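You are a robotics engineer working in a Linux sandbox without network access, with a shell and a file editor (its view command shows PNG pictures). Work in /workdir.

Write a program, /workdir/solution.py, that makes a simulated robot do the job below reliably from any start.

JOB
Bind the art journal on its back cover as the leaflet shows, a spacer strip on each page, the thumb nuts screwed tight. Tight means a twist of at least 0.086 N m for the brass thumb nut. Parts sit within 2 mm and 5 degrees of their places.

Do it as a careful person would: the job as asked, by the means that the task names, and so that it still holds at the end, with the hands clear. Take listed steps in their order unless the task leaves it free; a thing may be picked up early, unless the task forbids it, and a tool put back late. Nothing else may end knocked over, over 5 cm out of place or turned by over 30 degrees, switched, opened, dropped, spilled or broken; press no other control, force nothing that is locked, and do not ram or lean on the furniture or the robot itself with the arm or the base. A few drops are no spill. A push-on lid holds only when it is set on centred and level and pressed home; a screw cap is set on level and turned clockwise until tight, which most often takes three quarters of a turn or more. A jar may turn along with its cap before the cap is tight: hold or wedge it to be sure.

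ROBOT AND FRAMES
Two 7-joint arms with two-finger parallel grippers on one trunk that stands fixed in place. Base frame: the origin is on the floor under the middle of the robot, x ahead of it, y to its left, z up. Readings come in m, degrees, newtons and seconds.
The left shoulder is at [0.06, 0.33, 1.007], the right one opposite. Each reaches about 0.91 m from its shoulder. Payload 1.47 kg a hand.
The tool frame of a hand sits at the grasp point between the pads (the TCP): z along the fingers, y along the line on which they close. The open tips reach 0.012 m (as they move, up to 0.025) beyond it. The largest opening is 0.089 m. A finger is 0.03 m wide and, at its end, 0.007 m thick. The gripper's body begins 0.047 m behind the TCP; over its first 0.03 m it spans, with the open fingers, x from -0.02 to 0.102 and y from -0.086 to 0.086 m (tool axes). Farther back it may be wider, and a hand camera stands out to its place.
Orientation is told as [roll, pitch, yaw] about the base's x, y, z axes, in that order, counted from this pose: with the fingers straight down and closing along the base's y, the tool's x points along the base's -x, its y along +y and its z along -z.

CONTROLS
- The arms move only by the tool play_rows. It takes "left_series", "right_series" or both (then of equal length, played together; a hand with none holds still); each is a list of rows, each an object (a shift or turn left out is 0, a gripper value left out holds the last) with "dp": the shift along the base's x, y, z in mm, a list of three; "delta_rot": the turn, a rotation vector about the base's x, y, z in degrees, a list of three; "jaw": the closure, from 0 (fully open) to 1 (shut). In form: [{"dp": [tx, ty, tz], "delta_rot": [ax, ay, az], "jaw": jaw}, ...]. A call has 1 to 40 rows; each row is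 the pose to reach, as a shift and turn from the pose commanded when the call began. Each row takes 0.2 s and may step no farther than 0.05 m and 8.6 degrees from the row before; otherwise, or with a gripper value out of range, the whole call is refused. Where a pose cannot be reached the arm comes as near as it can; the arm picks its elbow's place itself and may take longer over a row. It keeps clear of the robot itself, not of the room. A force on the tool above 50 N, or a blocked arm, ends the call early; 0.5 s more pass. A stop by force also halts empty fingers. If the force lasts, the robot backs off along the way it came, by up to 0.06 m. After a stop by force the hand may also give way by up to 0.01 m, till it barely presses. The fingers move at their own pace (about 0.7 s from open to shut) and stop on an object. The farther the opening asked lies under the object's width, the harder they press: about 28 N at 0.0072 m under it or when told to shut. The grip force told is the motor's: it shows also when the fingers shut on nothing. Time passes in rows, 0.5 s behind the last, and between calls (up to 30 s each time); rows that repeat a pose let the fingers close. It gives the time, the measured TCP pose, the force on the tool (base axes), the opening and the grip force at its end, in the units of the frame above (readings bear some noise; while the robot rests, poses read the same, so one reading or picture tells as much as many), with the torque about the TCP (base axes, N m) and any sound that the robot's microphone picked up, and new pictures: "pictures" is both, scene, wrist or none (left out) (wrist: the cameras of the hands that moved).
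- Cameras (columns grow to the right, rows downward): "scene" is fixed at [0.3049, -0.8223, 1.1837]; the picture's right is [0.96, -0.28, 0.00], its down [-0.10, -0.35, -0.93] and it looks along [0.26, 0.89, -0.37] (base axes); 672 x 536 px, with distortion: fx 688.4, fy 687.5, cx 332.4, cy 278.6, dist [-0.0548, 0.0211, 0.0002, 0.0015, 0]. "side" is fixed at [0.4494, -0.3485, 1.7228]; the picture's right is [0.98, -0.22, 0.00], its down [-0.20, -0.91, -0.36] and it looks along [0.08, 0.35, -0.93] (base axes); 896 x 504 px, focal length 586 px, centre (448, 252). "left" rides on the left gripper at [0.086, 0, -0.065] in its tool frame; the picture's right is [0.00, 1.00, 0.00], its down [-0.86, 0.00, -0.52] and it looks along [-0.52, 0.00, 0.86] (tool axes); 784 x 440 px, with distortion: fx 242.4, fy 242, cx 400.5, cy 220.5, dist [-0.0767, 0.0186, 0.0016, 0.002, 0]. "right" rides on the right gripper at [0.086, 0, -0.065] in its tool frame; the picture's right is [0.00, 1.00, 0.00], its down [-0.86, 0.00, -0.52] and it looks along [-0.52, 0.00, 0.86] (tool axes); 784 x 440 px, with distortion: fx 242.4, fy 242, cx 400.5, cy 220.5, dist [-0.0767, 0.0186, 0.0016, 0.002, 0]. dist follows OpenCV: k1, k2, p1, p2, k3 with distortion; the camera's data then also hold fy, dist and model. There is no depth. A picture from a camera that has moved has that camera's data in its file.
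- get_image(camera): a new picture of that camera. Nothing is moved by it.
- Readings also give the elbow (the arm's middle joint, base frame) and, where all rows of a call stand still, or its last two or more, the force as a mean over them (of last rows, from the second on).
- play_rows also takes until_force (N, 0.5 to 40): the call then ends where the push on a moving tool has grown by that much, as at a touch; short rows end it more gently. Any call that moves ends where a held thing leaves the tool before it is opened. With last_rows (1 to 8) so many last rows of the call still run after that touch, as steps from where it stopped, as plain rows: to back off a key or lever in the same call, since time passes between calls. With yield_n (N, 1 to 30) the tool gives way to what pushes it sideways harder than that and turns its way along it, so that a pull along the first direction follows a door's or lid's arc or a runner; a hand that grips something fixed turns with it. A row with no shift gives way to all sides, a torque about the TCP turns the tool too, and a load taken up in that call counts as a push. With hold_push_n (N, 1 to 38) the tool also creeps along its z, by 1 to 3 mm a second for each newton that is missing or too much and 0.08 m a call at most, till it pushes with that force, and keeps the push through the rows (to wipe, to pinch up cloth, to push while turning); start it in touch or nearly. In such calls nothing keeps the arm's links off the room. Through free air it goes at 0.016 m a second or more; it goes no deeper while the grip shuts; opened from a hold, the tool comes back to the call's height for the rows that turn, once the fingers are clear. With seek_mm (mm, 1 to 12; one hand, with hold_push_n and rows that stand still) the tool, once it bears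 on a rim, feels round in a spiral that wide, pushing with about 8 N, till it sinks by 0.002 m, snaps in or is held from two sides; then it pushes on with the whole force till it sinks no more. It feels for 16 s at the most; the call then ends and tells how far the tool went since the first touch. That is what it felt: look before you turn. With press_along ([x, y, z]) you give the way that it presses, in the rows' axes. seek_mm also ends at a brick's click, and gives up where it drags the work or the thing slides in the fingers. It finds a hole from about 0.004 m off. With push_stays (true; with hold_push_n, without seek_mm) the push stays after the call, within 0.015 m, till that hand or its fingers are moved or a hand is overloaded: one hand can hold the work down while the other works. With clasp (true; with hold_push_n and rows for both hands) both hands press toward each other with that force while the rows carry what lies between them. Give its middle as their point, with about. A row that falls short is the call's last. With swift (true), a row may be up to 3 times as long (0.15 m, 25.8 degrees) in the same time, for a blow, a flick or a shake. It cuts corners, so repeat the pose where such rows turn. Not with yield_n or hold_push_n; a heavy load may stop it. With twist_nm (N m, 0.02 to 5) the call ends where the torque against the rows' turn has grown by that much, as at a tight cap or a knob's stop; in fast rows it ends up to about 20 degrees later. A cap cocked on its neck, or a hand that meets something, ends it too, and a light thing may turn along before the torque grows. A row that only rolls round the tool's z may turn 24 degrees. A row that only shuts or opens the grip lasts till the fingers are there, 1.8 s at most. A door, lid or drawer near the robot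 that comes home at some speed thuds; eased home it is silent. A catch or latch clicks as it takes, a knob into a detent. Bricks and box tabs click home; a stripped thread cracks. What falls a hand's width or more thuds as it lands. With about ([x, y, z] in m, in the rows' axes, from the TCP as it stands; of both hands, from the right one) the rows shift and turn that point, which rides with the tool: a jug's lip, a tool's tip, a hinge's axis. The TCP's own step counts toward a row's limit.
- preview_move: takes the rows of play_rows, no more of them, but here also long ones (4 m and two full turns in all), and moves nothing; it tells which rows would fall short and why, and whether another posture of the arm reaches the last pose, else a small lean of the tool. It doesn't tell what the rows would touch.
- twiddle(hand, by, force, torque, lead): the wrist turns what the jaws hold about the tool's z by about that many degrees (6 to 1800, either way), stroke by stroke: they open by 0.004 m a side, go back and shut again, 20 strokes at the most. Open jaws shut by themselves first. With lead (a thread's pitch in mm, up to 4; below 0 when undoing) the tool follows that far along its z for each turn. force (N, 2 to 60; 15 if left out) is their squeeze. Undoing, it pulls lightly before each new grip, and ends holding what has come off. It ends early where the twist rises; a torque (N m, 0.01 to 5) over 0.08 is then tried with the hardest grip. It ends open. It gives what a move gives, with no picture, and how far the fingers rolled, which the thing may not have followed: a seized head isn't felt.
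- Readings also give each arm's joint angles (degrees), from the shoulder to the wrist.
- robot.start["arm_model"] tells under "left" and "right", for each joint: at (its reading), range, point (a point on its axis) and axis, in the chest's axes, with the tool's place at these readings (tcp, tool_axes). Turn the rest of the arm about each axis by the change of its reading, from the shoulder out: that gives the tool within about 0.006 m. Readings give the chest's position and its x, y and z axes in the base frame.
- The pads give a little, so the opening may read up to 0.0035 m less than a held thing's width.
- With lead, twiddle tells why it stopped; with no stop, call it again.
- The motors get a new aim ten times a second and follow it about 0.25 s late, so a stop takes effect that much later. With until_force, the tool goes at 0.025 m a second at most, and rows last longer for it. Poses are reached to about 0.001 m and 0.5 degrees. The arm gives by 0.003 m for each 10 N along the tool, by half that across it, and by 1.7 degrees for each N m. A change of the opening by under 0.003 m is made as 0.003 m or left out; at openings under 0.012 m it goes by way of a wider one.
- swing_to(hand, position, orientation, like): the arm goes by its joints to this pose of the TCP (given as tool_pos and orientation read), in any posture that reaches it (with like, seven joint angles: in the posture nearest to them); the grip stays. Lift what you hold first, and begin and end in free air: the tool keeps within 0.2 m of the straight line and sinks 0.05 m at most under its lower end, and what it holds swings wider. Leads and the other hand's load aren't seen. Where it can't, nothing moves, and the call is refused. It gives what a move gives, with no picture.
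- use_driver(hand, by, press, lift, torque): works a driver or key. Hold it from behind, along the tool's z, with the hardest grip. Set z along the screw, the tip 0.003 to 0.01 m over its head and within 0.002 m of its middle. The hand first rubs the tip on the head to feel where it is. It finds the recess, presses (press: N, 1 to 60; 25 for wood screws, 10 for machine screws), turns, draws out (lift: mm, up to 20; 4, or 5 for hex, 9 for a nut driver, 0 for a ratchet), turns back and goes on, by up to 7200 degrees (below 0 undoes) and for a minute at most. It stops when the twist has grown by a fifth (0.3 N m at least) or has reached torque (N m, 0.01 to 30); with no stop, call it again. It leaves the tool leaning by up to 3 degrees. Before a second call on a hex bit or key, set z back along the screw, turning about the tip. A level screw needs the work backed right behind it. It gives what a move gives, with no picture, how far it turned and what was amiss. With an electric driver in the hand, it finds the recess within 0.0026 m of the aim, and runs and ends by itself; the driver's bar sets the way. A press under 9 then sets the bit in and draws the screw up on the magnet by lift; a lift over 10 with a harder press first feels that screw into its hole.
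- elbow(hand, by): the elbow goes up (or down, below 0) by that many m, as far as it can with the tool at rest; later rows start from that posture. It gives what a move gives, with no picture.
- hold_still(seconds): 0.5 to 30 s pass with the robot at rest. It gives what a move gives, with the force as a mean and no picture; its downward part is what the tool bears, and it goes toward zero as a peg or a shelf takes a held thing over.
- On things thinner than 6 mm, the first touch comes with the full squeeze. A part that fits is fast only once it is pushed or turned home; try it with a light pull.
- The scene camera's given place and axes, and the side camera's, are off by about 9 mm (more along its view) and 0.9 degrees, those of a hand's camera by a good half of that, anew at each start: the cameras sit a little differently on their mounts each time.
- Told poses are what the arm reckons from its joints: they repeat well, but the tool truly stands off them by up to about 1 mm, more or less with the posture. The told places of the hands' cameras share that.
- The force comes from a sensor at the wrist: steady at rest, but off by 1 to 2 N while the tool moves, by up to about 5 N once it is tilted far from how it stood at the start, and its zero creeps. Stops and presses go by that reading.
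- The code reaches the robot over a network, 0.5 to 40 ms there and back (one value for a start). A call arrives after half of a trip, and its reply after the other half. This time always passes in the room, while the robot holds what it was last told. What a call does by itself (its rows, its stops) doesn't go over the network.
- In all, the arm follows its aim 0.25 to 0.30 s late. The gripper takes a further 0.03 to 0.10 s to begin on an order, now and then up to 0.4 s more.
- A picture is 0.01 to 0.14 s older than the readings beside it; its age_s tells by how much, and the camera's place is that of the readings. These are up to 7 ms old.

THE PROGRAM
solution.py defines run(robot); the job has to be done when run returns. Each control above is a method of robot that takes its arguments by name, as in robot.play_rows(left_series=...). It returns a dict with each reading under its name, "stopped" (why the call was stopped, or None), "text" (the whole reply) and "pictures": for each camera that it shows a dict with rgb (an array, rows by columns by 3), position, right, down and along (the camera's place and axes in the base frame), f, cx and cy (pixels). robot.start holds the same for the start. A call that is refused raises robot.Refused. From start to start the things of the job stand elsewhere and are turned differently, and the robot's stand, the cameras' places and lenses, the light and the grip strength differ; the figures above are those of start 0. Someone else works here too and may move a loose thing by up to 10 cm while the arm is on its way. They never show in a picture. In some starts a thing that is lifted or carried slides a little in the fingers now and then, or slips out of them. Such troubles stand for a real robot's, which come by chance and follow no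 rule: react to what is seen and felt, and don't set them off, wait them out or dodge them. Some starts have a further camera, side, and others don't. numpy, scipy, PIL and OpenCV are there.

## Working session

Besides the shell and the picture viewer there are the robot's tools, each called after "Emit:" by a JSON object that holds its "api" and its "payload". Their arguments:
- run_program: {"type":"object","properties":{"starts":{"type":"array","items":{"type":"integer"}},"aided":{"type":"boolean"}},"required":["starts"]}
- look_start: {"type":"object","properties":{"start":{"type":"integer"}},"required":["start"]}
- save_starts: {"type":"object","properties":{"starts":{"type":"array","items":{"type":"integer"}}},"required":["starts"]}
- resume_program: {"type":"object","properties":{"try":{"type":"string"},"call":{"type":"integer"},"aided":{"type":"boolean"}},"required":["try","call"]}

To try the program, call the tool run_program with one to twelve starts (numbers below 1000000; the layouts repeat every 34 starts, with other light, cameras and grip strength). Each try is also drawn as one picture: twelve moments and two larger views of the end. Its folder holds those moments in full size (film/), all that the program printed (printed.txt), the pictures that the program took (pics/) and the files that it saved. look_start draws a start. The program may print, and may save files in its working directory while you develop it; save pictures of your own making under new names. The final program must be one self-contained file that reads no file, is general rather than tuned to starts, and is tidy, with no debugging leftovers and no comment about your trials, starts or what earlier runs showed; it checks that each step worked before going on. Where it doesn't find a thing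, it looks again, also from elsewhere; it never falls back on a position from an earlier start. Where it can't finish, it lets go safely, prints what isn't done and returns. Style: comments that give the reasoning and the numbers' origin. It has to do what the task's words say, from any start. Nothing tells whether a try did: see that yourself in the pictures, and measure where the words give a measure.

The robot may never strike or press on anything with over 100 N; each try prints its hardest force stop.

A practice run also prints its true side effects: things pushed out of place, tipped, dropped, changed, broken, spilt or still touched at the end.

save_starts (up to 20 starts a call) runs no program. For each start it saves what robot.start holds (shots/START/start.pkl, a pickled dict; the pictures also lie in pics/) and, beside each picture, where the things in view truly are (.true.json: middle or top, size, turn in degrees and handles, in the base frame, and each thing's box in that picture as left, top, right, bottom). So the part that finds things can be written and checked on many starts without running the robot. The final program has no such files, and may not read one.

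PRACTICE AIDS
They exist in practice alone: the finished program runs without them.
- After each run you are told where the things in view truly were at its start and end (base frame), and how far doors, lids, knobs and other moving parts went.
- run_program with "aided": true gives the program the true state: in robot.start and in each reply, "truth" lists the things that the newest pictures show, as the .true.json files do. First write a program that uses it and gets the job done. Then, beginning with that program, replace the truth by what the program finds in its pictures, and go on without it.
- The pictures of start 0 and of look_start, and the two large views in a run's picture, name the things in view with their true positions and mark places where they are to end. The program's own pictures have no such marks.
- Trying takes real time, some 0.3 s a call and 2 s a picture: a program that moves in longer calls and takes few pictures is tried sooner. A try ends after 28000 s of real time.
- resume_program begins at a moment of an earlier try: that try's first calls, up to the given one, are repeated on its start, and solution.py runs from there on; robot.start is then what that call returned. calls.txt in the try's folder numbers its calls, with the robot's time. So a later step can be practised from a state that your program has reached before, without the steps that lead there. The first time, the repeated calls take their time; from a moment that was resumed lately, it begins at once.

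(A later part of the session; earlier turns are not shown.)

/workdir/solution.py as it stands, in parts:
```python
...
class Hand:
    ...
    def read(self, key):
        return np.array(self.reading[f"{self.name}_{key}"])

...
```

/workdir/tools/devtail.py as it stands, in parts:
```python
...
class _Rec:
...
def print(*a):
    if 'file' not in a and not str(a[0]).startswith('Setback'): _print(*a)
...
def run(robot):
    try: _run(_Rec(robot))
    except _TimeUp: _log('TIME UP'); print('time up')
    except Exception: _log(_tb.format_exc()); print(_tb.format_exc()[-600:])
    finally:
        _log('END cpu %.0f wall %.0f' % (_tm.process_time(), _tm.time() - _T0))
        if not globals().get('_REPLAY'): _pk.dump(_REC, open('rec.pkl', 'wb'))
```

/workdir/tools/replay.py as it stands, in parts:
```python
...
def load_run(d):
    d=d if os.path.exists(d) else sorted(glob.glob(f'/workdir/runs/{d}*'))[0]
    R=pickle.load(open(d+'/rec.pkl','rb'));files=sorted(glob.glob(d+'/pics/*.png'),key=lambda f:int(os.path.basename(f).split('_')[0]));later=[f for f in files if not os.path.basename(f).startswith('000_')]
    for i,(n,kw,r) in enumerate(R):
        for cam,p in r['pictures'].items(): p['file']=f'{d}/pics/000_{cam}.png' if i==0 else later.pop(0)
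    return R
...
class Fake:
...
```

Emit:
{"api": "run_program", "payload": {"starts": [111,112,114,117,120,122,123,126,127,128,132,135]}}

```text
start 111: the program ran to its end; ended at 1101 s after 543 calls; force stops 0; side effects: none; picture: runs/020_start111/film.png
truly, at the start (base frame, m): blue page middle [0.592, 0.161, 0.76], turned -90.0 degrees; spacer strip middle [0.578, 0.001, 0.758], turned -90.0 degrees; yellow page middle [0.676, -0.311, 0.76], turned -90.0 degrees; spacer strip middle [0.578, -0.151, 0.758], turned -90.0 degrees; green page middle [0.76, 0.161, 0.76], turned -90.0 degrees; spacer strip middle [0.622, 0.001, 0.758], turned -90.0 degrees; pink page middle [0.676, 0.161, 0.76], turned -90.0 degrees; spacer strip middle [0.622, -0.151, 0.758], turned -90.0 degrees; front cover middle [0.76, -0.311, 0.758], turned -90.0 degrees; cream washer middle [0.592, -0.28, 0.758], turned -90.0 degrees; cream washer middle [0.592, -0.34, 0.758], turned -90.0 degrees; brass thumb nut middle [0.765, -0.147, 0.755], turned -73.0 degrees; brass thumb nut middle [0.674, 0.035, 0.755], turned 34.0 degrees; binding board middle [0.676, -0.075, 0.75], turned -90.0 degrees; back cover middle [0.698, -0.075, 0.776], turned -90.0 degrees; letter y block middle [0.641, -0.453, 0.762], turned -90.0 degrees
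truly, at the end (base frame, m): blue page middle [0.697, -0.075, 0.763], turned -90.0 degrees; spacer strip middle [0.716, -0.075, 0.775], turned -90.0 degrees; yellow page middle [0.697, -0.074, 0.768], turned -90.0 degrees; spacer strip middle [0.716, -0.074, 0.78], turned -90.0 degrees; green page middle [0.697, -0.074, 0.773], turned -90.0 degrees; spacer strip middle [0.716, -0.075, 0.769], turned -90.0 degrees; pink page middle [0.697, -0.075, 0.779], turned -90.0 degrees; spacer strip middle [0.716, -0.074, 0.764], turned -90.0 degrees; front cover middle [0.697, -0.074, 0.783], turned -90.0 degrees; cream washer middle [0.717, -0.117, 0.786], turned -90.0 degrees; cream washer middle [0.717, -0.033, 0.786], turned -120.0 degrees; brass thumb nut middle [0.717, -0.117, 0.794], turned -104.0 degrees; brass thumb nut middle [0.717, -0.033, 0.794], turned 0.0 degrees; letter k block middle [0.641, -0.501, 0.762], turned -90.0 degrees; letter y block middle [0.641, -0.453, 0.762], turned -90.0 degrees; letter u block middle [0.641, -0.549, 0.762], turned -90.0 degrees
The journal is bound.

start 112: the program ran to its end; ended at 3003 s after 1784 calls; force stops 0; side effects: none; picture: runs/020_start112/film.png
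truly, at the start (base frame, m): blue page middle [0.592, 0.211, 0.76], turned -90.0 degrees; spacer strip middle [0.578, 0.051, 0.758], turned -90.0 degrees; yellow page middle [0.676, -0.261, 0.76], turned -90.0 degrees; spacer strip middle [0.578, -0.101, 0.758], turned -90.0 degrees; green page middle [0.76, 0.211, 0.76], turned -90.0 degrees; spacer strip middle [0.622, 0.051, 0.758], turned -90.0 degrees; pink page middle [0.676, 0.211, 0.76], turned -90.0 degrees; spacer strip middle [0.622, -0.101, 0.758], turned -90.0 degrees; front cover middle [0.76, -0.261, 0.758], turned -90.0 degrees; cream washer middle [0.592, -0.23, 0.758], turned -90.0 degrees; cream washer middle [0.592, -0.29, 0.758], turned -90.0 degrees; brass thumb nut middle [0.708, 0.066, 0.755], turned -172.0 degrees; brass thumb nut middle [0.69, 0.098, 0.755], turned 90.0 degrees; binding board middle [0.676, -0.025, 0.75], turned -90.0 degrees; back cover middle [0.698, -0.025, 0.776], turned -90.0 degrees; letter y block middle [0.641, -0.403, 0.762], turned -90.0 degrees
truly, at the end (base frame, m): blue page middle [0.699, -0.024, 0.763], turned -90.0 degrees; spacer strip middle [0.718, -0.025, 0.774], turned -90.0 degrees; yellow page middle [0.699, -0.024, 0.768], turned -90.0 degrees; spacer strip middle [0.718, -0.024, 0.78], turned -90.0 degrees; green page middle [0.699, -0.024, 0.773], turned -90.0 degrees; spacer strip middle [0.718, -0.024, 0.764], turned -90.0 degrees; pink page middle [0.699, -0.025, 0.779], turned -90.0 degrees; spacer strip middle [0.718, -0.024, 0.769], turned -90.0 degrees; front cover middle [0.699, -0.024, 0.783], turned -90.0 degrees; cream washer middle [0.717, -0.066, 0.786], turned -89.0 degrees; cream washer middle [0.717, 0.018, 0.786], turned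 156.0 degrees; brass thumb nut middle [0.596, 0.214, 0.758], turned 134.0 degrees; brass thumb nut middle [0.69, 0.098, 0.755], turned 90.0 degrees; letter u block middle [0.641, -0.499, 0.762], turned -90.0 degrees; letter k block middle [0.641, -0.451, 0.762], turned -90.0 degrees; letter y block middle [0.641, -0.403, 0.762], turned -90.0 degrees
solution.py:724: RuntimeWarning: Mean of empty slice
  if kind.width < 0.02 and np.nanmean(flat.support) > np.nanmean(fit.support) - 0.12:
time up

start 114: the program ran to its end; ended at 1197 s after 576 calls; force stops 0; side effects: none; picture: runs/020_start114/film.png
truly, at the start (base frame, m): blue page middle [0.592, 0.211, 0.76], turned -90.0 degrees; spacer strip middle [0.578, 0.051, 0.758], turned -90.0 degrees; yellow page middle [0.676, -0.261, 0.76], turned -90.0 degrees; spacer strip middle [0.578, -0.101, 0.758], turned -90.0 degrees; green page middle [0.76, 0.211, 0.76], turned -90.0 degrees; spacer strip middle [0.622, 0.051, 0.758], turned -90.0 degrees; pink page middle [0.676, 0.211, 0.76], turned -90.0 degrees; spacer strip middle [0.622, -0.101, 0.758], turned -90.0 degrees; front cover middle [0.76, -0.261, 0.758], turned -90.0 degrees; cream washer middle [0.592, -0.23, 0.758], turned -90.0 degrees; cream washer middle [0.592, -0.29, 0.758], turned -90.0 degrees; brass thumb nut middle [0.664, 0.077, 0.755], turned -164.0 degrees; brass thumb nut middle [0.732, 0.082, 0.755], turned 30.0 degrees; binding board middle [0.676, -0.025, 0.75], turned -90.0 degrees; letter y block middle [0.641, -0.403, 0.762], turned -90.0 degrees; back cover middle [0.698, -0.025, 0.776], turned -90.0 degrees
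truly, at the end (base frame, m): blue page middle [0.698, -0.026, 0.763], turned -90.0 degrees; spacer strip middle [0.717, -0.026, 0.775], turned -90.0 degrees; yellow page middle [0.698, -0.026, 0.768], turned -90.0 degrees; spacer strip middle [0.717, -0.026, 0.78], turned -90.0 degrees; green page middle [0.698, -0.026, 0.773], turned -90.0 degrees; spacer strip middle [0.717, -0.026, 0.764], turned -90.0 degrees; pink page middle [0.698, -0.026, 0.779], turned -90.0 degrees; spacer strip middle [0.717, -0.026, 0.769], turned -90.0 degrees; front cover middle [0.698, -0.026, 0.783], turned -90.0 degrees; cream washer middle [0.717, -0.067, 0.786], turned -91.0 degrees; cream washer middle [0.717, 0.016, 0.786], turned -110.0 degrees; brass thumb nut middle [0.717, -0.068, 0.794], turned -114.0 degrees; brass thumb nut middle [0.717, 0.016, 0.794], turned 71.0 degrees; letter u block middle [0.641, -0.499, 0.762], turned -90.0 degrees; letter k block middle [0.641, -0.451, 0.762], turned -90.0 degrees; letter y block middle [0.641, -0.403, 0.762], turned -90.0 degrees
The journal is bound.

start 117: the program ran to its end; ended at 1043 s after 514 calls; force stops 0; side effects: none; picture: runs/020_start117/film.png
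truly, at the start (base frame, m): blue page middle [0.542, 0.261, 0.76], turned -90.0 degrees; spacer strip middle [0.528, 0.101, 0.758], turned -90.0 degrees; yellow page middle [0.626, -0.211, 0.76], turned -90.0 degrees; spacer strip middle [0.528, -0.051, 0.758], turned -90.0 degrees; green page middle [0.71, 0.261, 0.76], turned -90.0 degrees; spacer strip middle [0.572, 0.101, 0.758], turned -90.0 degrees; pink page middle [0.626, 0.261, 0.76], turned -90.0 degrees; spacer strip middle [0.572, -0.051, 0.758], turned -90.0 degrees; front cover middle [0.71, -0.211, 0.758], turned -90.0 degrees; cream washer middle [0.542, -0.18, 0.758], turned -90.0 degrees; cream washer middle [0.542, -0.24, 0.758], turned -90.0 degrees; brass thumb nut middle [0.72, 0.047, 0.755], turned 153.0 degrees; brass thumb nut middle [0.708, -0.111, 0.755], turned -179.0 degrees; letter y block middle [0.591, -0.353, 0.762], turned -90.0 degrees; letter k block middle [0.591, -0.401, 0.762], turned -90.0 degrees; letter e block middle [0.646, -0.353, 0.762], turned -90.0 degrees
truly, at the end (base frame, m): blue page middle [0.647, 0.025, 0.763], turned -91.0 degrees; spacer strip middle [0.666, 0.025, 0.775], turned -91.0 degrees; yellow page middle [0.647, 0.024, 0.768], turned -91.0 degrees; spacer strip middle [0.666, 0.024, 0.78], turned -91.0 degrees; green page middle [0.647, 0.024, 0.773], turned -91.0 degrees; spacer strip middle [0.666, 0.025, 0.764], turned -91.0 degrees; pink page middle [0.647, 0.025, 0.779], turned -91.0 degrees; spacer strip middle [0.666, 0.025, 0.769], turned -91.0 degrees; front cover middle [0.647, 0.025, 0.783], turned -91.0 degrees; cream washer middle [0.667, -0.017, 0.786], turned -90.0 degrees; cream washer middle [0.666, 0.067, 0.786], turned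 -120.0 degrees; brass thumb nut middle [0.666, -0.017, 0.794], turned 180.0 degrees; brass thumb nut middle [0.667, 0.067, 0.794], turned -178.0 degrees; letter u block middle [0.591, -0.449, 0.762], turned -90.0 degrees; letter k block middle [0.591, -0.401, 0.762], turned -90.0 degrees; letter s block middle [0.646, -0.449, 0.762], turned -90.0 degrees
The journal is bound.

start 120: the program did not end by itself; ended at 96 s after 60 calls; force stops 0; side effects: aj blue is still touched; picture: runs/020_start120/film.png
truly, at the start (base frame, m): blue page middle [0.592, 0.161, 0.76], turned -90.0 degrees; spacer strip middle [0.578, 0.001, 0.758], turned -90.0 degrees; yellow page middle [0.676, -0.311, 0.76], turned -90.0 degrees; spacer strip middle [0.578, -0.151, 0.758], turned -90.0 degrees; green page middle [0.76, 0.161, 0.76], turned -90.0 degrees; spacer strip middle [0.622, 0.001, 0.758], turned -90.0 degrees; pink page middle [0.676, 0.161, 0.76], turned -90.0 degrees; spacer strip middle [0.622, -0.151, 0.758], turned -90.0 degrees; front cover middle [0.76, -0.311, 0.758], turned -90.0 degrees; cream washer middle [0.592, -0.28, 0.758], turned -90.0 degrees; cream washer middle [0.592, -0.34, 0.758], turned -90.0 degrees; brass thumb nut middle [0.67, 0.013, 0.755], turned 178.0 degrees; brass thumb nut middle [0.575, -0.408, 0.746], turned 165.0 degrees; binding board middle [0.676, -0.075, 0.75], turned -90.0 degrees; back cover middle [0.698, -0.075, 0.776], turned -90.0 degrees; letter y block middle [0.641, -0.453, 0.762], turned -90.0 degrees
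truly, at the end (base frame, m): blue page middle [0.699, -0.075, 0.822], turned -90.0 degrees; spacer strip middle [0.578, 0.001, 0.758], turned -90.0 degrees; yellow page middle [0.676, -0.311, 0.76], turned -90.0 degrees; spacer strip middle [0.578, -0.151, 0.758], turned -90.0 degrees; green page middle [0.76, 0.161, 0.76], turned -90.0 degrees; spacer strip middle [0.622, 0.001, 0.758], turned -90.0 degrees; pink page middle [0.676, 0.161, 0.76], turned -90.0 degrees; spacer strip middle [0.622, -0.151, 0.758], turned -90.0 degrees; front cover middle [0.76, -0.311, 0.758], turned -90.0 degrees; cream washer middle [0.592, -0.28, 0.758], turned -90.0 degrees; cream washer middle [0.592, -0.34, 0.758], turned -90.0 degrees; brass thumb nut middle [0.67, 0.013, 0.755], turned 178.0 degrees; brass thumb nut middle [0.575, -0.408, 0.746], turned 165.0 degrees; back cover middle [0.698, -0.075, 0.776], turned -90.0 degrees; binding board middle [0.676, -0.075, 0.75], turned -90.0 degrees; journal leaflet middle [0.869, -0.075, 0.883], turned -90.0 degrees

start 122: the program ran to its end; ended at 1356 s after 642 calls; force stops 0; side effects: none; picture: runs/020_start122/film.png
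truly, at the start (base frame, m): blue page middle [0.592, 0.261, 0.76], turned -90.0 degrees; spacer strip middle [0.578, 0.101, 0.758], turned -90.0 degrees; yellow page middle [0.676, -0.211, 0.76], turned -90.0 degrees; spacer strip middle [0.578, -0.051, 0.758], turned -90.0 degrees; green page middle [0.76, 0.261, 0.76], turned -90.0 degrees; spacer strip middle [0.622, 0.101, 0.758], turned -90.0 degrees; pink page middle [0.676, 0.261, 0.76], turned -90.0 degrees; spacer strip middle [0.622, -0.051, 0.758], turned -90.0 degrees; front cover middle [0.76, -0.211, 0.758], turned -90.0 degrees; cream washer middle [0.592, -0.18, 0.758], turned -90.0 degrees; cream washer middle [0.592, -0.24, 0.758], turned -90.0 degrees; brass thumb nut middle [0.76, 0.002, 0.755], turned 34.0 degrees; brass thumb nut middle [0.73, 0.127, 0.755], turned 34.0 degrees; binding board middle [0.676, 0.025, 0.75], turned -90.0 degrees; back cover middle [0.698, 0.025, 0.776], turned -90.0 degrees; letter y block middle [0.641, -0.353, 0.762], turned -90.0 degrees
truly, at the end (base frame, m): blue page middle [0.698, 0.024, 0.763], turned -90.0 degrees; spacer strip middle [0.717, 0.024, 0.775], turned -90.0 degrees; yellow page middle [0.698, 0.025, 0.768], turned -90.0 degrees; spacer strip middle [0.717, 0.024, 0.78], turned -90.0 degrees; green page middle [0.698, 0.024, 0.773], turned -90.0 degrees; spacer strip middle [0.717, 0.024, 0.764], turned -90.0 degrees; pink page middle [0.698, 0.025, 0.779], turned -90.0 degrees; spacer strip middle [0.717, 0.024, 0.769], turned -90.0 degrees; front cover middle [0.698, 0.024, 0.783], turned -90.0 degrees; cream washer middle [0.717, -0.018, 0.786], turned -154.0 degrees; cream washer middle [0.718, 0.066, 0.786], turned -150.0 degrees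; brass thumb nut middle [0.717, -0.018, 0.794], turned -160.0 degrees; brass thumb nut middle [0.717, 0.066, 0.794], turned 39.0 degrees; letter u block middle [0.641, -0.449, 0.762], turned -90.0 degrees; letter k block middle [0.641, -0.401, 0.762], turned -90.0 degrees; letter y block middle [0.641, -0.353, 0.762], turned -90.0 degrees
The journal is bound.

start 123: the program ran to its end; ended at 1105 s after 576 calls; force stops 0; side effects: none; picture: runs/020_start123/film.png
truly, at the start (base frame, m): blue page middle [0.542, 0.211, 0.76], turned -90.0 degrees; spacer strip middle [0.528, 0.051, 0.758], turned -90.0 degrees; yellow page middle [0.626, -0.261, 0.76], turned -90.0 degrees; spacer strip middle [0.528, -0.101, 0.758], turned -90.0 degrees; green page middle [0.71, 0.211, 0.76], turned -90.0 degrees; spacer strip middle [0.572, 0.051, 0.758], turned -90.0 degrees; pink page middle [0.626, 0.211, 0.76], turned -90.0 degrees; spacer strip middle [0.572, -0.101, 0.758], turned -90.0 degrees; front cover middle [0.71, -0.261, 0.758], turned -90.0 degrees; cream washer middle [0.542, -0.23, 0.758], turned -90.0 degrees; cream washer middle [0.542, -0.29, 0.758], turned -90.0 degrees; brass thumb nut middle [0.668, 0.069, 0.755], turned -144.0 degrees; brass thumb nut middle [0.721, 0.016, 0.755], turned -45.0 degrees; back cover middle [0.648, -0.025, 0.776], turned -90.0 degrees; binding board middle [0.626, -0.025, 0.75], turned -90.0 degrees; letter y block middle [0.591, -0.403, 0.762], turned -90.0 degrees
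truly, at the end (base frame, m): blue page middle [0.649, -0.026, 0.763], turned -90.0 degrees; spacer strip middle [0.668, -0.025, 0.775], turned -90.0 degrees; yellow page middle [0.649, -0.025, 0.768], turned -90.0 degrees; spacer strip middle [0.668, -0.026, 0.78], turned -90.0 degrees; green page middle [0.649, -0.026, 0.773], turned -90.0 degrees; spacer strip middle [0.668, -0.025, 0.764], turned -90.0 degrees; pink page middle [0.649, -0.026, 0.779], turned -90.0 degrees; spacer strip middle [0.668, -0.026, 0.769], turned -90.0 degrees; front cover middle [0.649, -0.025, 0.783], turned -90.0 degrees; cream washer middle [0.668, -0.067, 0.786], turned -90.0 degrees; cream washer middle [0.667, 0.016, 0.786], turned -90.0 degrees; brass thumb nut middle [0.667, 0.017, 0.793], turned 179.0 degrees; brass thumb nut middle [0.667, -0.067, 0.794], turned -31.0 degrees; letter u block middle [0.591, -0.499, 0.762], turned -90.0 degrees; letter k block middle [0.591, -0.451, 0.762], turned -90.0 degrees; letter y block middle [0.591, -0.403, 0.762], turned -90.0 degrees
The journal is bound.

start 126: the program ran to its end; ended at 1072 s after 521 calls; force stops 0; side effects: none; picture: runs/020_start126/film.png
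truly, at the start (base frame, m): blue page middle [0.592, 0.311, 0.76], turned -90.0 degrees; spacer strip middle [0.578, 0.151, 0.758], turned -90.0 degrees; yellow page middle [0.676, -0.161, 0.76], turned -90.0 degrees; spacer strip middle [0.578, -0.001, 0.758], turned -90.0 degrees; green page middle [0.76, 0.311, 0.76], turned -90.0 degrees; spacer strip middle [0.622, 0.151, 0.758], turned -90.0 degrees; pink page middle [0.676, 0.311, 0.76], turned -90.0 degrees; spacer strip middle [0.622, -0.001, 0.758], turned -90.0 degrees; front cover middle [0.76, -0.161, 0.758], turned -90.0 degrees; cream washer middle [0.592, -0.13, 0.758], turned -90.0 degrees; cream washer middle [0.592, -0.19, 0.758], turned -90.0 degrees; brass thumb nut middle [0.704, 0.224, 0.755], turned -34.0 degrees; brass thumb nut middle [0.575, -0.083, 0.755], turned 83.0 degrees
truly, at the end (base frame, m): blue page middle [0.698, 0.074, 0.763], turned -90.0 degrees; spacer strip middle [0.717, 0.074, 0.775], turned -90.0 degrees; yellow page middle [0.698, 0.074, 0.768], turned -90.0 degrees; spacer strip middle [0.717, 0.074, 0.78], turned -90.0 degrees; green page middle [0.698, 0.074, 0.773], turned -90.0 degrees; spacer strip middle [0.717, 0.074, 0.764], turned -90.0 degrees; pink page middle [0.698, 0.074, 0.779], turned -90.0 degrees; spacer strip middle [0.717, 0.074, 0.769], turned -90.0 degrees; front cover middle [0.699, 0.074, 0.783], turned -90.0 degrees; cream washer middle [0.717, 0.032, 0.786], turned -45.0 degrees; cream washer middle [0.718, 0.116, 0.786], turned -134.0 degrees; brass thumb nut middle [0.717, 0.032, 0.794], turned 42.0 degrees; brass thumb nut middle [0.717, 0.116, 0.794], turned 94.0 degrees; letter u block middle [0.641, -0.399, 0.762], turned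 -90.0 degrees; type holder middle [0.681, -0.555, 0.761], turned -90.0 degrees; letter k block middle [0.641, -0.351, 0.762], turned -90.0 degrees
The journal is bound.

start 127: the program ran to its end; ended at 1779 s after 809 calls; force stops 0; side effects: none; picture: runs/020_start127/film.png
truly, at the start (base frame, m): blue page middle [0.592, 0.261, 0.76], turned -90.0 degrees; spacer strip middle [0.578, 0.101, 0.758], turned -90.0 degrees; yellow page middle [0.676, -0.211, 0.76], turned -90.0 degrees; spacer strip middle [0.578, -0.051, 0.758], turned -90.0 degrees; green page middle [0.76, 0.261, 0.76], turned -90.0 degrees; spacer strip middle [0.622, 0.101, 0.758], turned -90.0 degrees; pink page middle [0.676, 0.261, 0.76], turned -90.0 degrees; spacer strip middle [0.622, -0.051, 0.758], turned -90.0 degrees; front cover middle [0.76, -0.211, 0.758], turned -90.0 degrees; cream washer middle [0.592, -0.18, 0.758], turned -90.0 degrees; cream washer middle [0.592, -0.24, 0.758], turned -90.0 degrees; brass thumb nut middle [0.751, 0.023, 0.755], turned 153.0 degrees; brass thumb nut middle [0.6, -0.282, 0.755], turned -144.0 degrees; type holder middle [0.681, -0.605, 0.761], turned -90.0 degrees; binding board middle [0.676, 0.025, 0.75], turned -90.0 degrees; back cover middle [0.698, 0.025, 0.776], turned -90.0 degrees
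truly, at the end (base frame, m): blue page middle [0.698, 0.025, 0.763], turned -90.0 degrees; spacer strip middle [0.717, 0.025, 0.775], turned -90.0 degrees; yellow page middle [0.698, 0.025, 0.768], turned -90.0 degrees; spacer strip middle [0.717, 0.025, 0.78], turned -90.0 degrees; green page middle [0.698, 0.025, 0.773], turned -89.0 degrees; spacer strip middle [0.717, 0.025, 0.764], turned -90.0 degrees; pink page middle [0.698, 0.025, 0.779], turned -90.0 degrees; spacer strip middle [0.717, 0.025, 0.769], turned -90.0 degrees; front cover middle [0.698, 0.025, 0.783], turned -90.0 degrees; cream washer middle [0.717, -0.017, 0.786], turned -150.0 degrees; cream washer middle [0.717, 0.067, 0.786], turned -149.0 degrees; brass thumb nut middle [0.717, -0.017, 0.794], turned -59.0 degrees; brass thumb nut middle [0.717, 0.067, 0.794], turned -139.0 degrees; letter u block middle [0.641, -0.449, 0.762], turned -90.0 degrees; letter k block middle [0.641, -0.401, 0.762], turned -90.0 degrees; letter y block middle [0.641, -0.353, 0.762], turned -90.0 degrees
The journal is bound.

start 128: the program did not end by itself; ended at 52 s after 39 calls; force stops 0; side effects: none; picture: runs/020_start128/film.png
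truly, at the start (base frame, m): blue page middle [0.542, 0.161, 0.76], turned -90.0 degrees; spacer strip middle [0.528, 0.001, 0.758], turned -90.0 degrees; yellow page middle [0.626, -0.311, 0.76], turned -90.0 degrees; spacer strip middle [0.528, -0.151, 0.758], turned -90.0 degrees; green page middle [0.71, 0.161, 0.76], turned -90.0 degrees; spacer strip middle [0.572, 0.001, 0.758], turned -90.0 degrees; pink page middle [0.626, 0.161, 0.76], turned -90.0 degrees; spacer strip middle [0.572, -0.151, 0.758], turned -90.0 degrees; front cover middle [0.71, -0.311, 0.758], turned -90.0 degrees; cream washer middle [0.542, -0.28, 0.758], turned -90.0 degrees; cream washer middle [0.542, -0.34, 0.758], turned -90.0 degrees; brass thumb nut middle [0.711, -0.181, 0.755], turned -78.0 degrees; brass thumb nut middle [0.523, -0.415, 0.746], turned -30.0 degrees; binding board middle [0.626, -0.075, 0.75], turned -90.0 degrees; back cover middle [0.648, -0.075, 0.776], turned -90.0 degrees; letter y block middle [0.591, -0.453, 0.762], turned -90.0 degrees
truly, at the end (base frame, m): blue page middle [0.542, 0.161, 0.76], turned -90.0 degrees; spacer strip middle [0.528, 0.001, 0.758], turned -90.0 degrees; yellow page middle [0.626, -0.311, 0.76], turned -90.0 degrees; spacer strip middle [0.528, -0.151, 0.758], turned -90.0 degrees; green page middle [0.71, 0.161, 0.76], turned -90.0 degrees; spacer strip middle [0.572, 0.001, 0.758], turned -90.0 degrees; pink page middle [0.626, 0.161, 0.76], turned -90.0 degrees; spacer strip middle [0.572, -0.151, 0.758], turned -90.0 degrees; front cover middle [0.71, -0.311, 0.758], turned -90.0 degrees; cream washer middle [0.542, -0.28, 0.758], turned -90.0 degrees; cream washer middle [0.542, -0.34, 0.758], turned -90.0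 degrees; brass thumb nut middle [0.711, -0.181, 0.755], turned -78.0 degrees; brass thumb nut middle [0.523, -0.415, 0.746], turned -30.0 degrees; back cover middle [0.648, -0.075, 0.776], turned -90.0 degrees; binding board middle [0.626, -0.075, 0.75], turned -90.0 degrees; letter k block middle [0.591, -0.501, 0.762], turned -90.0 degrees

start 132: the program ran to its end; ended at 1068 s after 533 calls; force stops 0; side effects: none; picture: runs/020_start132/film.png
truly, at the start (base frame, m): blue page middle [0.542, 0.161, 0.76], turned -90.0 degrees; spacer strip middle [0.528, 0.001, 0.758], turned -90.0 degrees; yellow page middle [0.626, -0.311, 0.76], turned -90.0 degrees; spacer strip middle [0.528, -0.151, 0.758], turned -90.0 degrees; green page middle [0.71, 0.161, 0.76], turned -90.0 degrees; spacer strip middle [0.572, 0.001, 0.758], turned -90.0 degrees; pink page middle [0.626, 0.161, 0.76], turned -90.0 degrees; spacer strip middle [0.572, -0.151, 0.758], turned -90.0 degrees; front cover middle [0.71, -0.311, 0.758], turned -90.0 degrees; cream washer middle [0.542, -0.28, 0.758], turned -90.0 degrees; cream washer middle [0.542, -0.34, 0.758], turned -90.0 degrees; brass thumb nut middle [0.607, -0.171, 0.755], turned 128.0 degrees; brass thumb nut middle [0.614, 0.031, 0.755], turned 56.0 degrees; binding board middle [0.626, -0.075, 0.75], turned -90.0 degrees; back cover middle [0.648, -0.075, 0.776], turned -90.0 degrees; letter y block middle [0.591, -0.453, 0.762], turned -90.0 degrees
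truly, at the end (base frame, m): blue page middle [0.647, -0.075, 0.763], turned -90.0 degrees; spacer strip middle [0.667, -0.074, 0.775], turned -90.0 degrees; yellow page middle [0.647, -0.074, 0.768], turned -90.0 degrees; spacer strip middle [0.667, -0.075, 0.78], turned -90.0 degrees; green page middle [0.648, -0.075, 0.773], turned -90.0 degrees; spacer strip middle [0.666, -0.075, 0.764], turned -90.0 degrees; pink page middle [0.648, -0.074, 0.779], turned -90.0 degrees; spacer strip middle [0.667, -0.074, 0.769], turned -90.0 degrees; front cover middle [0.648, -0.074, 0.783], turned -90.0 degrees; cream washer middle [0.667, -0.116, 0.786], turned -90.0 degrees; cream washer middle [0.667, -0.033, 0.786], turned -87.0 degrees; brass thumb nut middle [0.667, -0.117, 0.794], turned 144.0 degrees; brass thumb nut middle [0.667, -0.033, 0.794], turned 69.0 degrees; letter k block middle [0.591, -0.501, 0.762], turned -90.0 degrees; letter y block middle [0.591, -0.453, 0.762], turned -90.0 degrees; letter u block middle [0.591, -0.549, 0.762], turned -90.0 degrees
The journal is bound.

start 135: the program did not end by itself; ended at 102 s after 60 calls; force stops 0; side effects: aj back is still touched; aj blue is still touched; picture: runs/020_start135/film.png
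truly, at the start (base frame, m): blue page middle [0.592, 0.211, 0.76], turned -90.0 degrees; spacer strip middle [0.578, 0.051, 0.758], turned -90.0 degrees; yellow page middle [0.676, -0.261, 0.76], turned -90.0 degrees; spacer strip middle [0.578, -0.101, 0.758], turned -90.0 degrees; green page middle [0.76, 0.211, 0.76], turned -90.0 degrees; spacer strip middle [0.622, 0.051, 0.758], turned -90.0 degrees; pink page middle [0.676, 0.211, 0.76], turned -90.0 degrees; spacer strip middle [0.622, -0.101, 0.758], turned -90.0 degrees; front cover middle [0.76, -0.261, 0.758], turned -90.0 degrees; cream washer middle [0.592, -0.23, 0.758], turned -90.0 degrees; cream washer middle [0.592, -0.29, 0.758], turned -90.0 degrees; brass thumb nut middle [0.72, -0.176, 0.755], turned 91.0 degrees; brass thumb nut middle [0.546, -0.183, 0.746], turned 70.0 degrees; letter y block middle [0.641, -0.403, 0.762], turned -90.0 degrees; binding board middle [0.676, -0.025, 0.75], turned -90.0 degrees; back cover middle [0.698, -0.025, 0.776], turned -90.0 degrees
truly, at the end (base frame, m): blue page middle [0.699, -0.024, 0.769], turned -90.0 degrees; spacer strip middle [0.578, 0.051, 0.758], turned -90.0 degrees; yellow page middle [0.676, -0.261, 0.76], turned -90.0 degrees; spacer strip middle [0.578, -0.101, 0.758], turned -90.0 degrees; green page middle [0.76, 0.211, 0.76], turned -90.0 degrees; spacer strip middle [0.622, 0.051, 0.758], turned -90.0 degrees; pink page middle [0.676, 0.211, 0.76], turned -90.0 degrees; spacer strip middle [0.622, -0.101, 0.758], turned -90.0 degrees; front cover middle [0.76, -0.261, 0.758], turned -90.0 degrees; cream washer middle [0.592, -0.23, 0.758], turned -90.0 degrees; cream washer middle [0.592, -0.29, 0.758], turned -90.0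 degrees; brass thumb nut middle [0.72, -0.176, 0.755], turned 91.0 degrees; brass thumb nut middle [0.546, -0.183, 0.746], turned 70.0 degrees; back cover middle [0.698, -0.025, 0.776], turned -90.0 degrees; binding board middle [0.676, -0.025, 0.75], turned -90.0 degrees; journal leaflet middle [0.873, -0.047, 0.883], turned -90.0 degrees
```

```bash
cd /workdir; for s in 120 128 135; do echo "== $s"; ls -la --time-style=full-iso runs/020_start$s | cut -c24-; tail -5 runs/020_start$s/log.txt | cut -c1-220; tail -2 runs/020_start$s/calls.txt; cat runs/020_start$s/printed.txt; done; grep -h END runs/020_*/log.txt; for s in runs/020_*; do echo $s $(grep -m1 '^==' $s/log.txt | grep -o 'cpu.*'); done
```

```text
== 120

nt    4096 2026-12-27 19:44:12.736837354 +0000 .
nt    4096 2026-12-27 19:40:06.016828337 +0000 ..
nt    1200 1970-01-01 00:00:00.000000000 +0000 calls.txt
nt    4096 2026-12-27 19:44:12.128837332 +0000 film
nt 1385967 1970-01-01 00:00:00.000000000 +0000 film.png
nt    4657 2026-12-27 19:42:57.824834616 +0000 log.txt
nt    4096 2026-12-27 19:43:51.068836562 +0000 pics
nt       0 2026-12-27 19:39:08.266555262 +0000 printed.txt
nt   96877 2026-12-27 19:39:07.730947424 +0000 solution.py
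    left -0.1
  #56 t89 r n2  (592.4 160.3 774.4) F(0.1 -0.1 0.7) Tz0.00 w54.7  
  #57 t91 r n5  (592.6 160.6 835.5) F(-0.1 0.0 -0.2) Tz0.00 w54.7  
  #58 t94 r n13  (698.8 -75.1 836.6) F(-0.1 0.1 -0.5) Tz0.00 w54.7  
  #60 pic 17 right
59 95.8 s hold_still
60 95.8 s get_image
== 128

nt    4096 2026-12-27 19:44:46.860838601 +0000 .
nt    4096 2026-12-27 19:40:06.016828337 +0000 ..
nt     775 1970-01-01 00:00:00.000000000 +0000 calls.txt
nt    4096 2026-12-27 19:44:46.840838600 +0000 film
nt 1321400 1970-01-01 00:00:00.000000000 +0000 film.png
nt    3135 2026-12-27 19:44:27.824837905 +0000 log.txt
nt    4096 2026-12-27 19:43:51.060836562 +0000 pics
nt       0 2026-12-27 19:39:59.733760964 +0000 printed.txt
nt   96877 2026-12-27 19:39:59.151138639 +0000 solution.py
    fit front cover 4 (709.4 -311.4 757.8) yaw -90.3 tip (0.0 -0.1) sup (0.98 0.92 0.99 0.27) b-0.63 
    fit washer 4 (542.0 -339.8 757.9) yaw -90.1 tip (-0.0 0.0) sup (0.99 0.81 0.61 0.95) b-0.11 
    fit washer 4 (542.2 -280.2 758.1) yaw -90.1 tip (-0.0 0.0) sup (0.99 0.81 0.93 1.00) b-0.12 
    fit thumb nut 4 (710.6 -182.2 749.4) yaw -90.2 tip (-0.0 0.0) sup (0.99 0.98 1.00 1.00) b-0.07 
    fit thumb nut 4 (523.3 -414.3 741.3) yaw -90.1 tip (0.0 -0.0) sup (1.00 0.97 1.00 1.00) b-0.01 
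38 52.2 s hold_still
39 52.2 s get_image
== 135

nt    4096 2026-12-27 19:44:40.776838379 +0000 .
nt    4096 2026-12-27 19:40:06.016828337 +0000 ..
nt    1202 1970-01-01 00:00:00.000000000 +0000 calls.txt
nt    4096 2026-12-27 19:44:40.760838378 +0000 film
nt 1441455 1970-01-01 00:00:00.000000000 +0000 film.png
nt    4784 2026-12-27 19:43:59.252836861 +0000 log.txt
nt    4096 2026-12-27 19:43:51.064836562 +0000 pics
nt       0 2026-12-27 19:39:10.209053416 +0000 printed.txt
nt   96877 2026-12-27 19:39:09.624826275 +0000 solution.py
  #56 t93 l n18  (697.7 -25.3 836.1) F(0.3 0.2 -0.2) Tz-0.02 w54.8  
  #58 pic 17 left
    fit blue page 1 (697.5 -25.8 818.3) yaw -89.9 tip (-0.0 -0.7) sup (0.95 0.97 0.96 0.97) b0.01 
    held vs grip (0.2 -0.2 0.2) yaw -0.0 tip (0.2 -0.6) seat (698.2 -25.3 758.4) yaw -89.9 tip (0.0 0.0)
  #59 t96 l n3  (698.0 -24.2 814.7) F(0.1 0.0 -0.2) Tz-0.01 w54.8  
59 96.5 s play_rows
60 102.1 s play_rows
END cpu 69 wall 2653
END cpu 120 wall 4664
END cpu 76 wall 2550
END cpu 64 wall 2451
END cpu 68 wall 3064
END cpu 67 wall 2877
END cpu 63 wall 2469
END cpu 81 wall 3473
END cpu 65 wall 2368
runs/020_start111 cpu 29 wall 275
runs/020_start112 cpu 13 wall 82
runs/020_start114 cpu 13 wall 87
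runs/020_start117 cpu 28 wall 261
runs/020_start120 cpu 13 wall 84
runs/020_start122 cpu 13 wall 87
runs/020_start123 cpu 14 wall 85
runs/020_start126 cpu 13 wall 83
runs/020_start127 cpu 13 wall 88
runs/020_start128
runs/020_start132 cpu 28 wall 261
runs/020_start135 cpu 13 wall 86
```

```bash
cd /workdir; sed -i 's/^def _m(t): print(\(.*\),file=sys.stderr)/def _m(t): _log(\1)/' /tmp/mem.py; cat > /tmp/rp.py <<'EOF'
import sys
exec(open('/workdir/tools/replay.py').read().split("if __name__")[0])
R=load_run(sys.argv[1]);_REPLAY=True
exec(open('/workdir/solution.py').read());exec(open('/workdir/tools/devtail.py').read());exec(open('/tmp/mem.py').read())
def pixels(r):
    r=dict(r);r['pictures']={k:dict(p,rgb=cv2.imread(p['file'])[:,:,::-1].copy()) for k,p in r['pictures'].items()};return r
_Rec.keep=lambda *a:None
try: run(Fake(R))
except Done as e: print(e)
EOF
timeout 500 python3 /tmp/rp.py 020_start111 > /tmp/o.txt 2>&1; grep RSS /tmp/o.txt | head -50 | tr '\n' ';';  tail -3 /tmp/o.txt
```

```text
RSS start 103 103;RSS find_bench 186 186;RSS first_look 186 159;RSS calibrate 204 181;RSS calibrate 237 172;RSS find_level 237 204;RSS find_leaflet 279 279;RSS find_parts 318 318;RSS find_parts 335 335;RSS find_parts 356 356;RSS find_parts 373 373;RSS find_parts 392 392;RSS find_parts 394 394;RSS find_parts 399 400;RSS find_parts 403 404;RSS take_stock 464 442;RSS see_held 482 443;RSS add 482 443;RSS see_held 482 443;RSS add 482 443;RSS see_held 491 452;RSS add 491 452;RSS see_held 491 452;RSS add 491 452;RSS see_held 491 452;RSS add 491 452;RSS see_held 491 452;RSS add 491 452;RSS see_held 492 452;RSS add 492 452;RSS see_held 492 452;RSS add 492 452;RSS see_held 494 452;RSS add 494 452;RSS see_held 494 452;RSS add 494 452;RSS see_held 494 452;RSS add 494 452;RSS see_held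 494 452;RSS add 494 452;RSS see_held 494 452;RSS add 494 452;  #-1 t1100 r n14  (510.6 -490.3 1007.2) F(0.1 0.7 0.7) Tz0.00 w88.3  
  #-1 t1101 r n1  (510.8 -489.9 1006.7) F(0.0 0.5 0.6) Tz0.00 w88.3  
END cpu 51 wall 49
```

```bash
cd /workdir; for s in 111 112 114 117 122 123 126 127 132; do echo "== $s"; grep -n 'SETBACK\|PRESSED\|SLIDE' runs/020_start$s/log.txt | cut -c1-110 | head -24; done
```

```text
== 111
185:!! SETBACK the spacer strip does not show flat on the book
205:    PRESSED
== 112
380:!! SETBACK the spacer strip did not go over the posts
619:!! SETBACK the nut did not go onto its post
640:!! SETBACK the thumb nut lies otherwise than it did
725:!! SETBACK the nut did not go onto its post
750:!! SETBACK the thumb nut is not where it was
775:!! SETBACK the thumb nut is not where it was
928:!! SETBACK the thumb nut cannot be found
994:!! SETBACK the thumb nut is not where it was
1148:!! SETBACK the thumb nut cannot be found
1301:!! SETBACK the thumb nut cannot be found
1454:!! SETBACK the thumb nut cannot be found
1607:!! SETBACK the thumb nut cannot be found
1757:!! SETBACK the thumb nut is not where it was
1862:!! SETBACK the thumb nut is not where it was
== 114
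124:!! SETBACK the spacer strip does not show flat on the book
144:    PRESSED
394:!! SETBACK the spacer strip does not show flat on the book
414:    PRESSED
== 117
== 122
544:!! SETBACK the nut did not go onto its post
567:!! SETBACK the thumb nut is not where it was
586:!! SETBACK the thumb nut is not where it was
== 123
537:!! SETBACK the nut did not go onto its post
== 126
== 127
208:!! SETBACK the left arm was stopped: stopped in row 5 (left hand): the held thing left the tool; the comma
570:!! SETBACK the nut did not go onto its post
672:!! SETBACK the nut did not go onto its post
693:!! SETBACK the thumb nut is not where it was
910:!! SETBACK the nut did not go onto its post
933:!! SETBACK the thumb nut is not where it was
== 132
```

```bash
cd /workdir; sed -n 538,622p runs/020_start112/log.txt | grep -v ' pic ' | cut -c1-175
```

```text
    fit thumb nut 1 (707.8 66.1 748.8) yaw -90.1 tip (0.0 0.0) sup (0.58 0.63 0.83 0.79) b-0.05 
    fit thumb nut 1 (707.9 66.2 748.8) yaw -90.1 tip (0.0 -0.0) sup (0.75 0.63 0.83 0.79) b-0.06 
  #418 t752 r n2  (708.3 67.0 810.3) F(-0.8 -0.1 0.2) Tz-0.02 w24.7  
    fit thumb nut 2 (707.6 65.7 748.0) yaw -90.2 tip (0.1 -0.0) sup (0.75 0.79 0.96 0.61) b-0.08 
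    fit thumb nut 2 (707.5 65.6 747.8) yaw -90.2 tip (0.1 -0.0) sup (0.66 0.79 0.92 0.63) b-0.08 
  #421 t759 r n22 until=3 (708.3 66.9 778.7) F(-0.6 -0.7 0.2) Tz0.00 w24.7  
    left 0.0
  #422 t760 r n2  (708.2 66.9 778.8) F(-0.8 -0.6 0.2) Tz-0.01 w17.7  
  #423 t762 r n5  (707.9 66.5 838.5) F(-0.4 -0.6 -0.5) Tz0.00 w17.7  
  #424 t765 r n7  (716.9 -65.6 843.8) F(-0.5 -0.4 -0.2) Tz-0.01 w17.7  
    fit thumb nut 1 (714.7 -57.9 809.3) yaw 104.9 tip (-0.0 0.2) sup (0.55 nan 0.21 0.48) b0.01 
    held vs grip (9.4 0.1 -6.6) yaw -0.0 tip (-0.0 -0.0) seat (717.1 -66.9 788.6) yaw -45.1 tip (0.0 0.0)
  #427 t767 r n2  (725.3 -74.2 834.5) F(-0.7 -0.2 0.2) Tz-0.03 w17.7  
  #428 t770 r n7 until=3 (725.0 -73.7 825.1) F(-0.5 -0.4 0.2) Tz-0.02 w17.7  
    left -0.2
  #429 t770 r n1  (724.8 -73.6 828.2) F(-0.3 -0.6 -0.4) Tz-0.01 w17.7  
  #430 t771 r n1  (719.3 -75.0 828.7) F(-0.6 -0.6 0.0) Tz-0.03 w17.7  
  #431 t773 r n2 until=3 (720.1 -74.8 825.4) F(-0.3 -0.6 0.3) Tz-0.01 w17.7  
    left 0.1
  #432 t781 r n40 until=9 (719.8 -74.5 824.8) F(-0.4 -0.6 -0.1) Tz-0.02 w17.7  
  #433 t782 r n1 until=3 (719.3 -74.7 825.6) F(-0.5 -0.7 -0.2) Tz-0.02 w17.7  
    left 0.3
  #434 t791 r n40 until=9 (719.1 -74.5 824.9) F(-0.3 -0.8 0.1) Tz-0.02 w17.7  
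  #435 t793 r n1 until=3 (719.1 -74.6 825.2) F(-0.7 -0.7 0.1) Tz-0.03 w17.7  
    left -0.1
  #436 t801 r n40 until=9 (719.7 -74.5 824.4) F(-0.4 -0.7 0.2) Tz-0.03 w17.7  
  #437 t802 r n1 until=3 (719.6 -74.7 825.5) F(-0.6 -0.6 -0.5) Tz-0.03 w17.7  
    left 0.2
  #438 t811 r n40 until=9 (719.7 -74.6 824.3) F(-0.6 -0.7 0.2) Tz-0.02 w17.7  
  #439 t812 r n1 until=3 (719.7 -74.8 825.4) F(-0.7 -0.8 -0.2) Tz-0.03 w17.7  
    left 0.1
  #440 t814 r n2  (719.2 -74.4 848.0) F(-0.5 -1.0 -0.2) Tz-0.02 w17.7  
  #441 t814 r n1  (719.4 -74.8 847.6) F(-0.7 -0.9 -0.1) Tz-0.03 w17.7  
    fit thumb nut 1 (714.9 -59.6 806.7) yaw 104.8 tip (-0.0 0.1) sup (0.30 0.32 0.30 0.11) b0.00 
    held vs grip (17.0 0.3 -12.7) yaw 0.0 tip (-0.0 -0.0) seat (717.1 -66.9 788.6) yaw -45.1 tip (0.0 0.0)
  #444 t818 r n2  (727.2 -80.8 840.5) F(-0.7 -0.6 -0.4) Tz-0.03 w17.7  
  #445 t820 r n7 until=3 (726.2 -80.7 831.2) F(-0.5 -0.7 0.2) Tz-0.03 w17.7  
    left -0.2
  #446 t821 r n1  (726.4 -80.6 834.5) F(-0.5 -0.7 -0.3) Tz-0.02 w17.7  
  #447 t822 r n1  (721.8 -82.4 833.9) F(-0.4 -0.6 -0.1) Tz-0.02 w17.7  
  #448 t823 r n2 until=3 (722.1 -82.0 831.5) F(-0.7 -0.7 -0.1) Tz-0.03 w17.7  
    left 0.1
  #449 t832 r n40 until=9 (721.2 -81.9 830.3) F(-0.5 -0.7 -0.3) Tz-0.02 w17.7  
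  #450 t832 r n1 until=3 (721.2 -81.9 831.4) F(-0.7 -0.6 -0.3) Tz-0.03 w17.7  
    left 0.0
  #451 t841 r n40 until=9 (722.0 -81.4 830.9) F(-0.9 -0.7 -0.4) Tz-0.03 w17.7  
  #452 t843 r n1 until=3 (721.0 -82.6 831.4) F(-0.7 -0.8 -0.3) Tz-0.04 w17.7  
    left 0.0
  #453 t852 r n40 until=9 (721.8 -82.3 830.4) F(-0.7 -0.6 -0.2) Tz-0.02 w17.7  
  #454 t852 r n1 until=3 (721.9 -82.2 831.3) F(-0.6 -0.6 -0.4) Tz-0.02 w17.7  
    left -0.1
  #455 t861 r n40 until=9 (721.9 -82.3 830.0) F(-1.0 -0.5 -0.3) Tz-0.04 w17.7  
  #456 t862 r n1 until=3 (721.9 -82.1 831.1) F(-0.7 -0.7 -0.3) Tz-0.03 w17.7  
    left -0.3
  #457 t863 r n2  (721.5 -81.3 854.1) F(-0.8 -0.6 -0.5) Tz-0.03 w17.7  
  #458 t864 r n1  (721.5 -81.6 853.8) F(-0.7 -0.6 -0.3) Tz-0.03 w17.7  
    fit thumb nut 1 (715.2 -61.3 807.0) yaw 105.0 tip (0.0 0.2) sup (0.40 0.29 0.13 0.16) b0.01 
    held vs grip (22.4 0.6 -18.6) yaw 0.0 tip (0.0 -0.1) seat (717.1 -66.9 788.6) yaw -45.1 tip (0.0 0.0)
  #461 t867 r n2  (728.7 -85.8 845.7) F(-0.7 -0.6 -0.5) Tz-0.02 w17.7  
  #462 t869 r n6 until=3 (728.6 -85.8 837.9) F(-0.4 -0.4 -0.3) Tz-0.02 w17.7  
    left 0.6
  #463 t870 r n1  (728.4 -85.8 840.4) F(-0.5 -0.6 -0.5) Tz-0.02 w17.7  
  #464 t871 r n1  (724.0 -87.2 840.8) F(-0.4 -0.6 0.3) Tz-0.03 w17.7  
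  #465 t872 r n3 until=3 (723.8 -87.0 837.4) F(-0.6 -0.6 -0.1) Tz-0.02 w17.7  
    left 0.1
  #466 t881 r n40 until=9 (723.4 -86.9 836.4) F(-0.6 -0.6 -0.1) Tz-0.03 w17.7  
  #467 t882 r n1 until=3 (723.3 -87.0 837.4) F(-0.6 -0.4 -0.2) Tz-0.01 w17.7  
    left 0.1
  #468 t891 r n40 until=9 (723.1 -87.5 836.0) F(-0.6 -0.7 -0.3) Tz-0.02 w17.7  
  #469 t892 r n1 until=3 (723.1 -87.4 836.9) F(-0.6 -0.3 -0.1) Tz-0.02 w17.7  
    left -0.4
  #470 t901 r n40 until=9 (723.3 -87.2 836.4) F(-0.9 -0.8 -0.4) Tz-0.04 w17.7  
  #471 t902 r n1 until=3 (723.2 -87.3 837.3) F(-0.6 -0.7 -0.2) Tz-0.03 w17.7  
    left 0.0
  #472 t911 r n40 until=9 (723.3 -86.9 836.1) F(-0.6 -0.7 -0.2) Tz-0.03 w17.7  
  #473 t912 r n1 until=3 (723.1 -87.1 837.1) F(-0.6 -0.7 -0.1) Tz-0.03 w17.7  
    left -0.2
!! SETBACK the nut did not go onto its post
  #475 t915 r n2  (722.3 -87.0 859.6) F(-0.5 -0.9 -0.7) Tz-0.03 w17.7  
  #476 t919 r n16  (586.7 189.3 817.1) F(-0.2 -0.7 0.2) Tz0.00 w17.7  
  #477 t920 r n1  (586.6 189.3 810.8) F(-0.4 -0.7 -0.3) Tz-0.01 w17.7  
```

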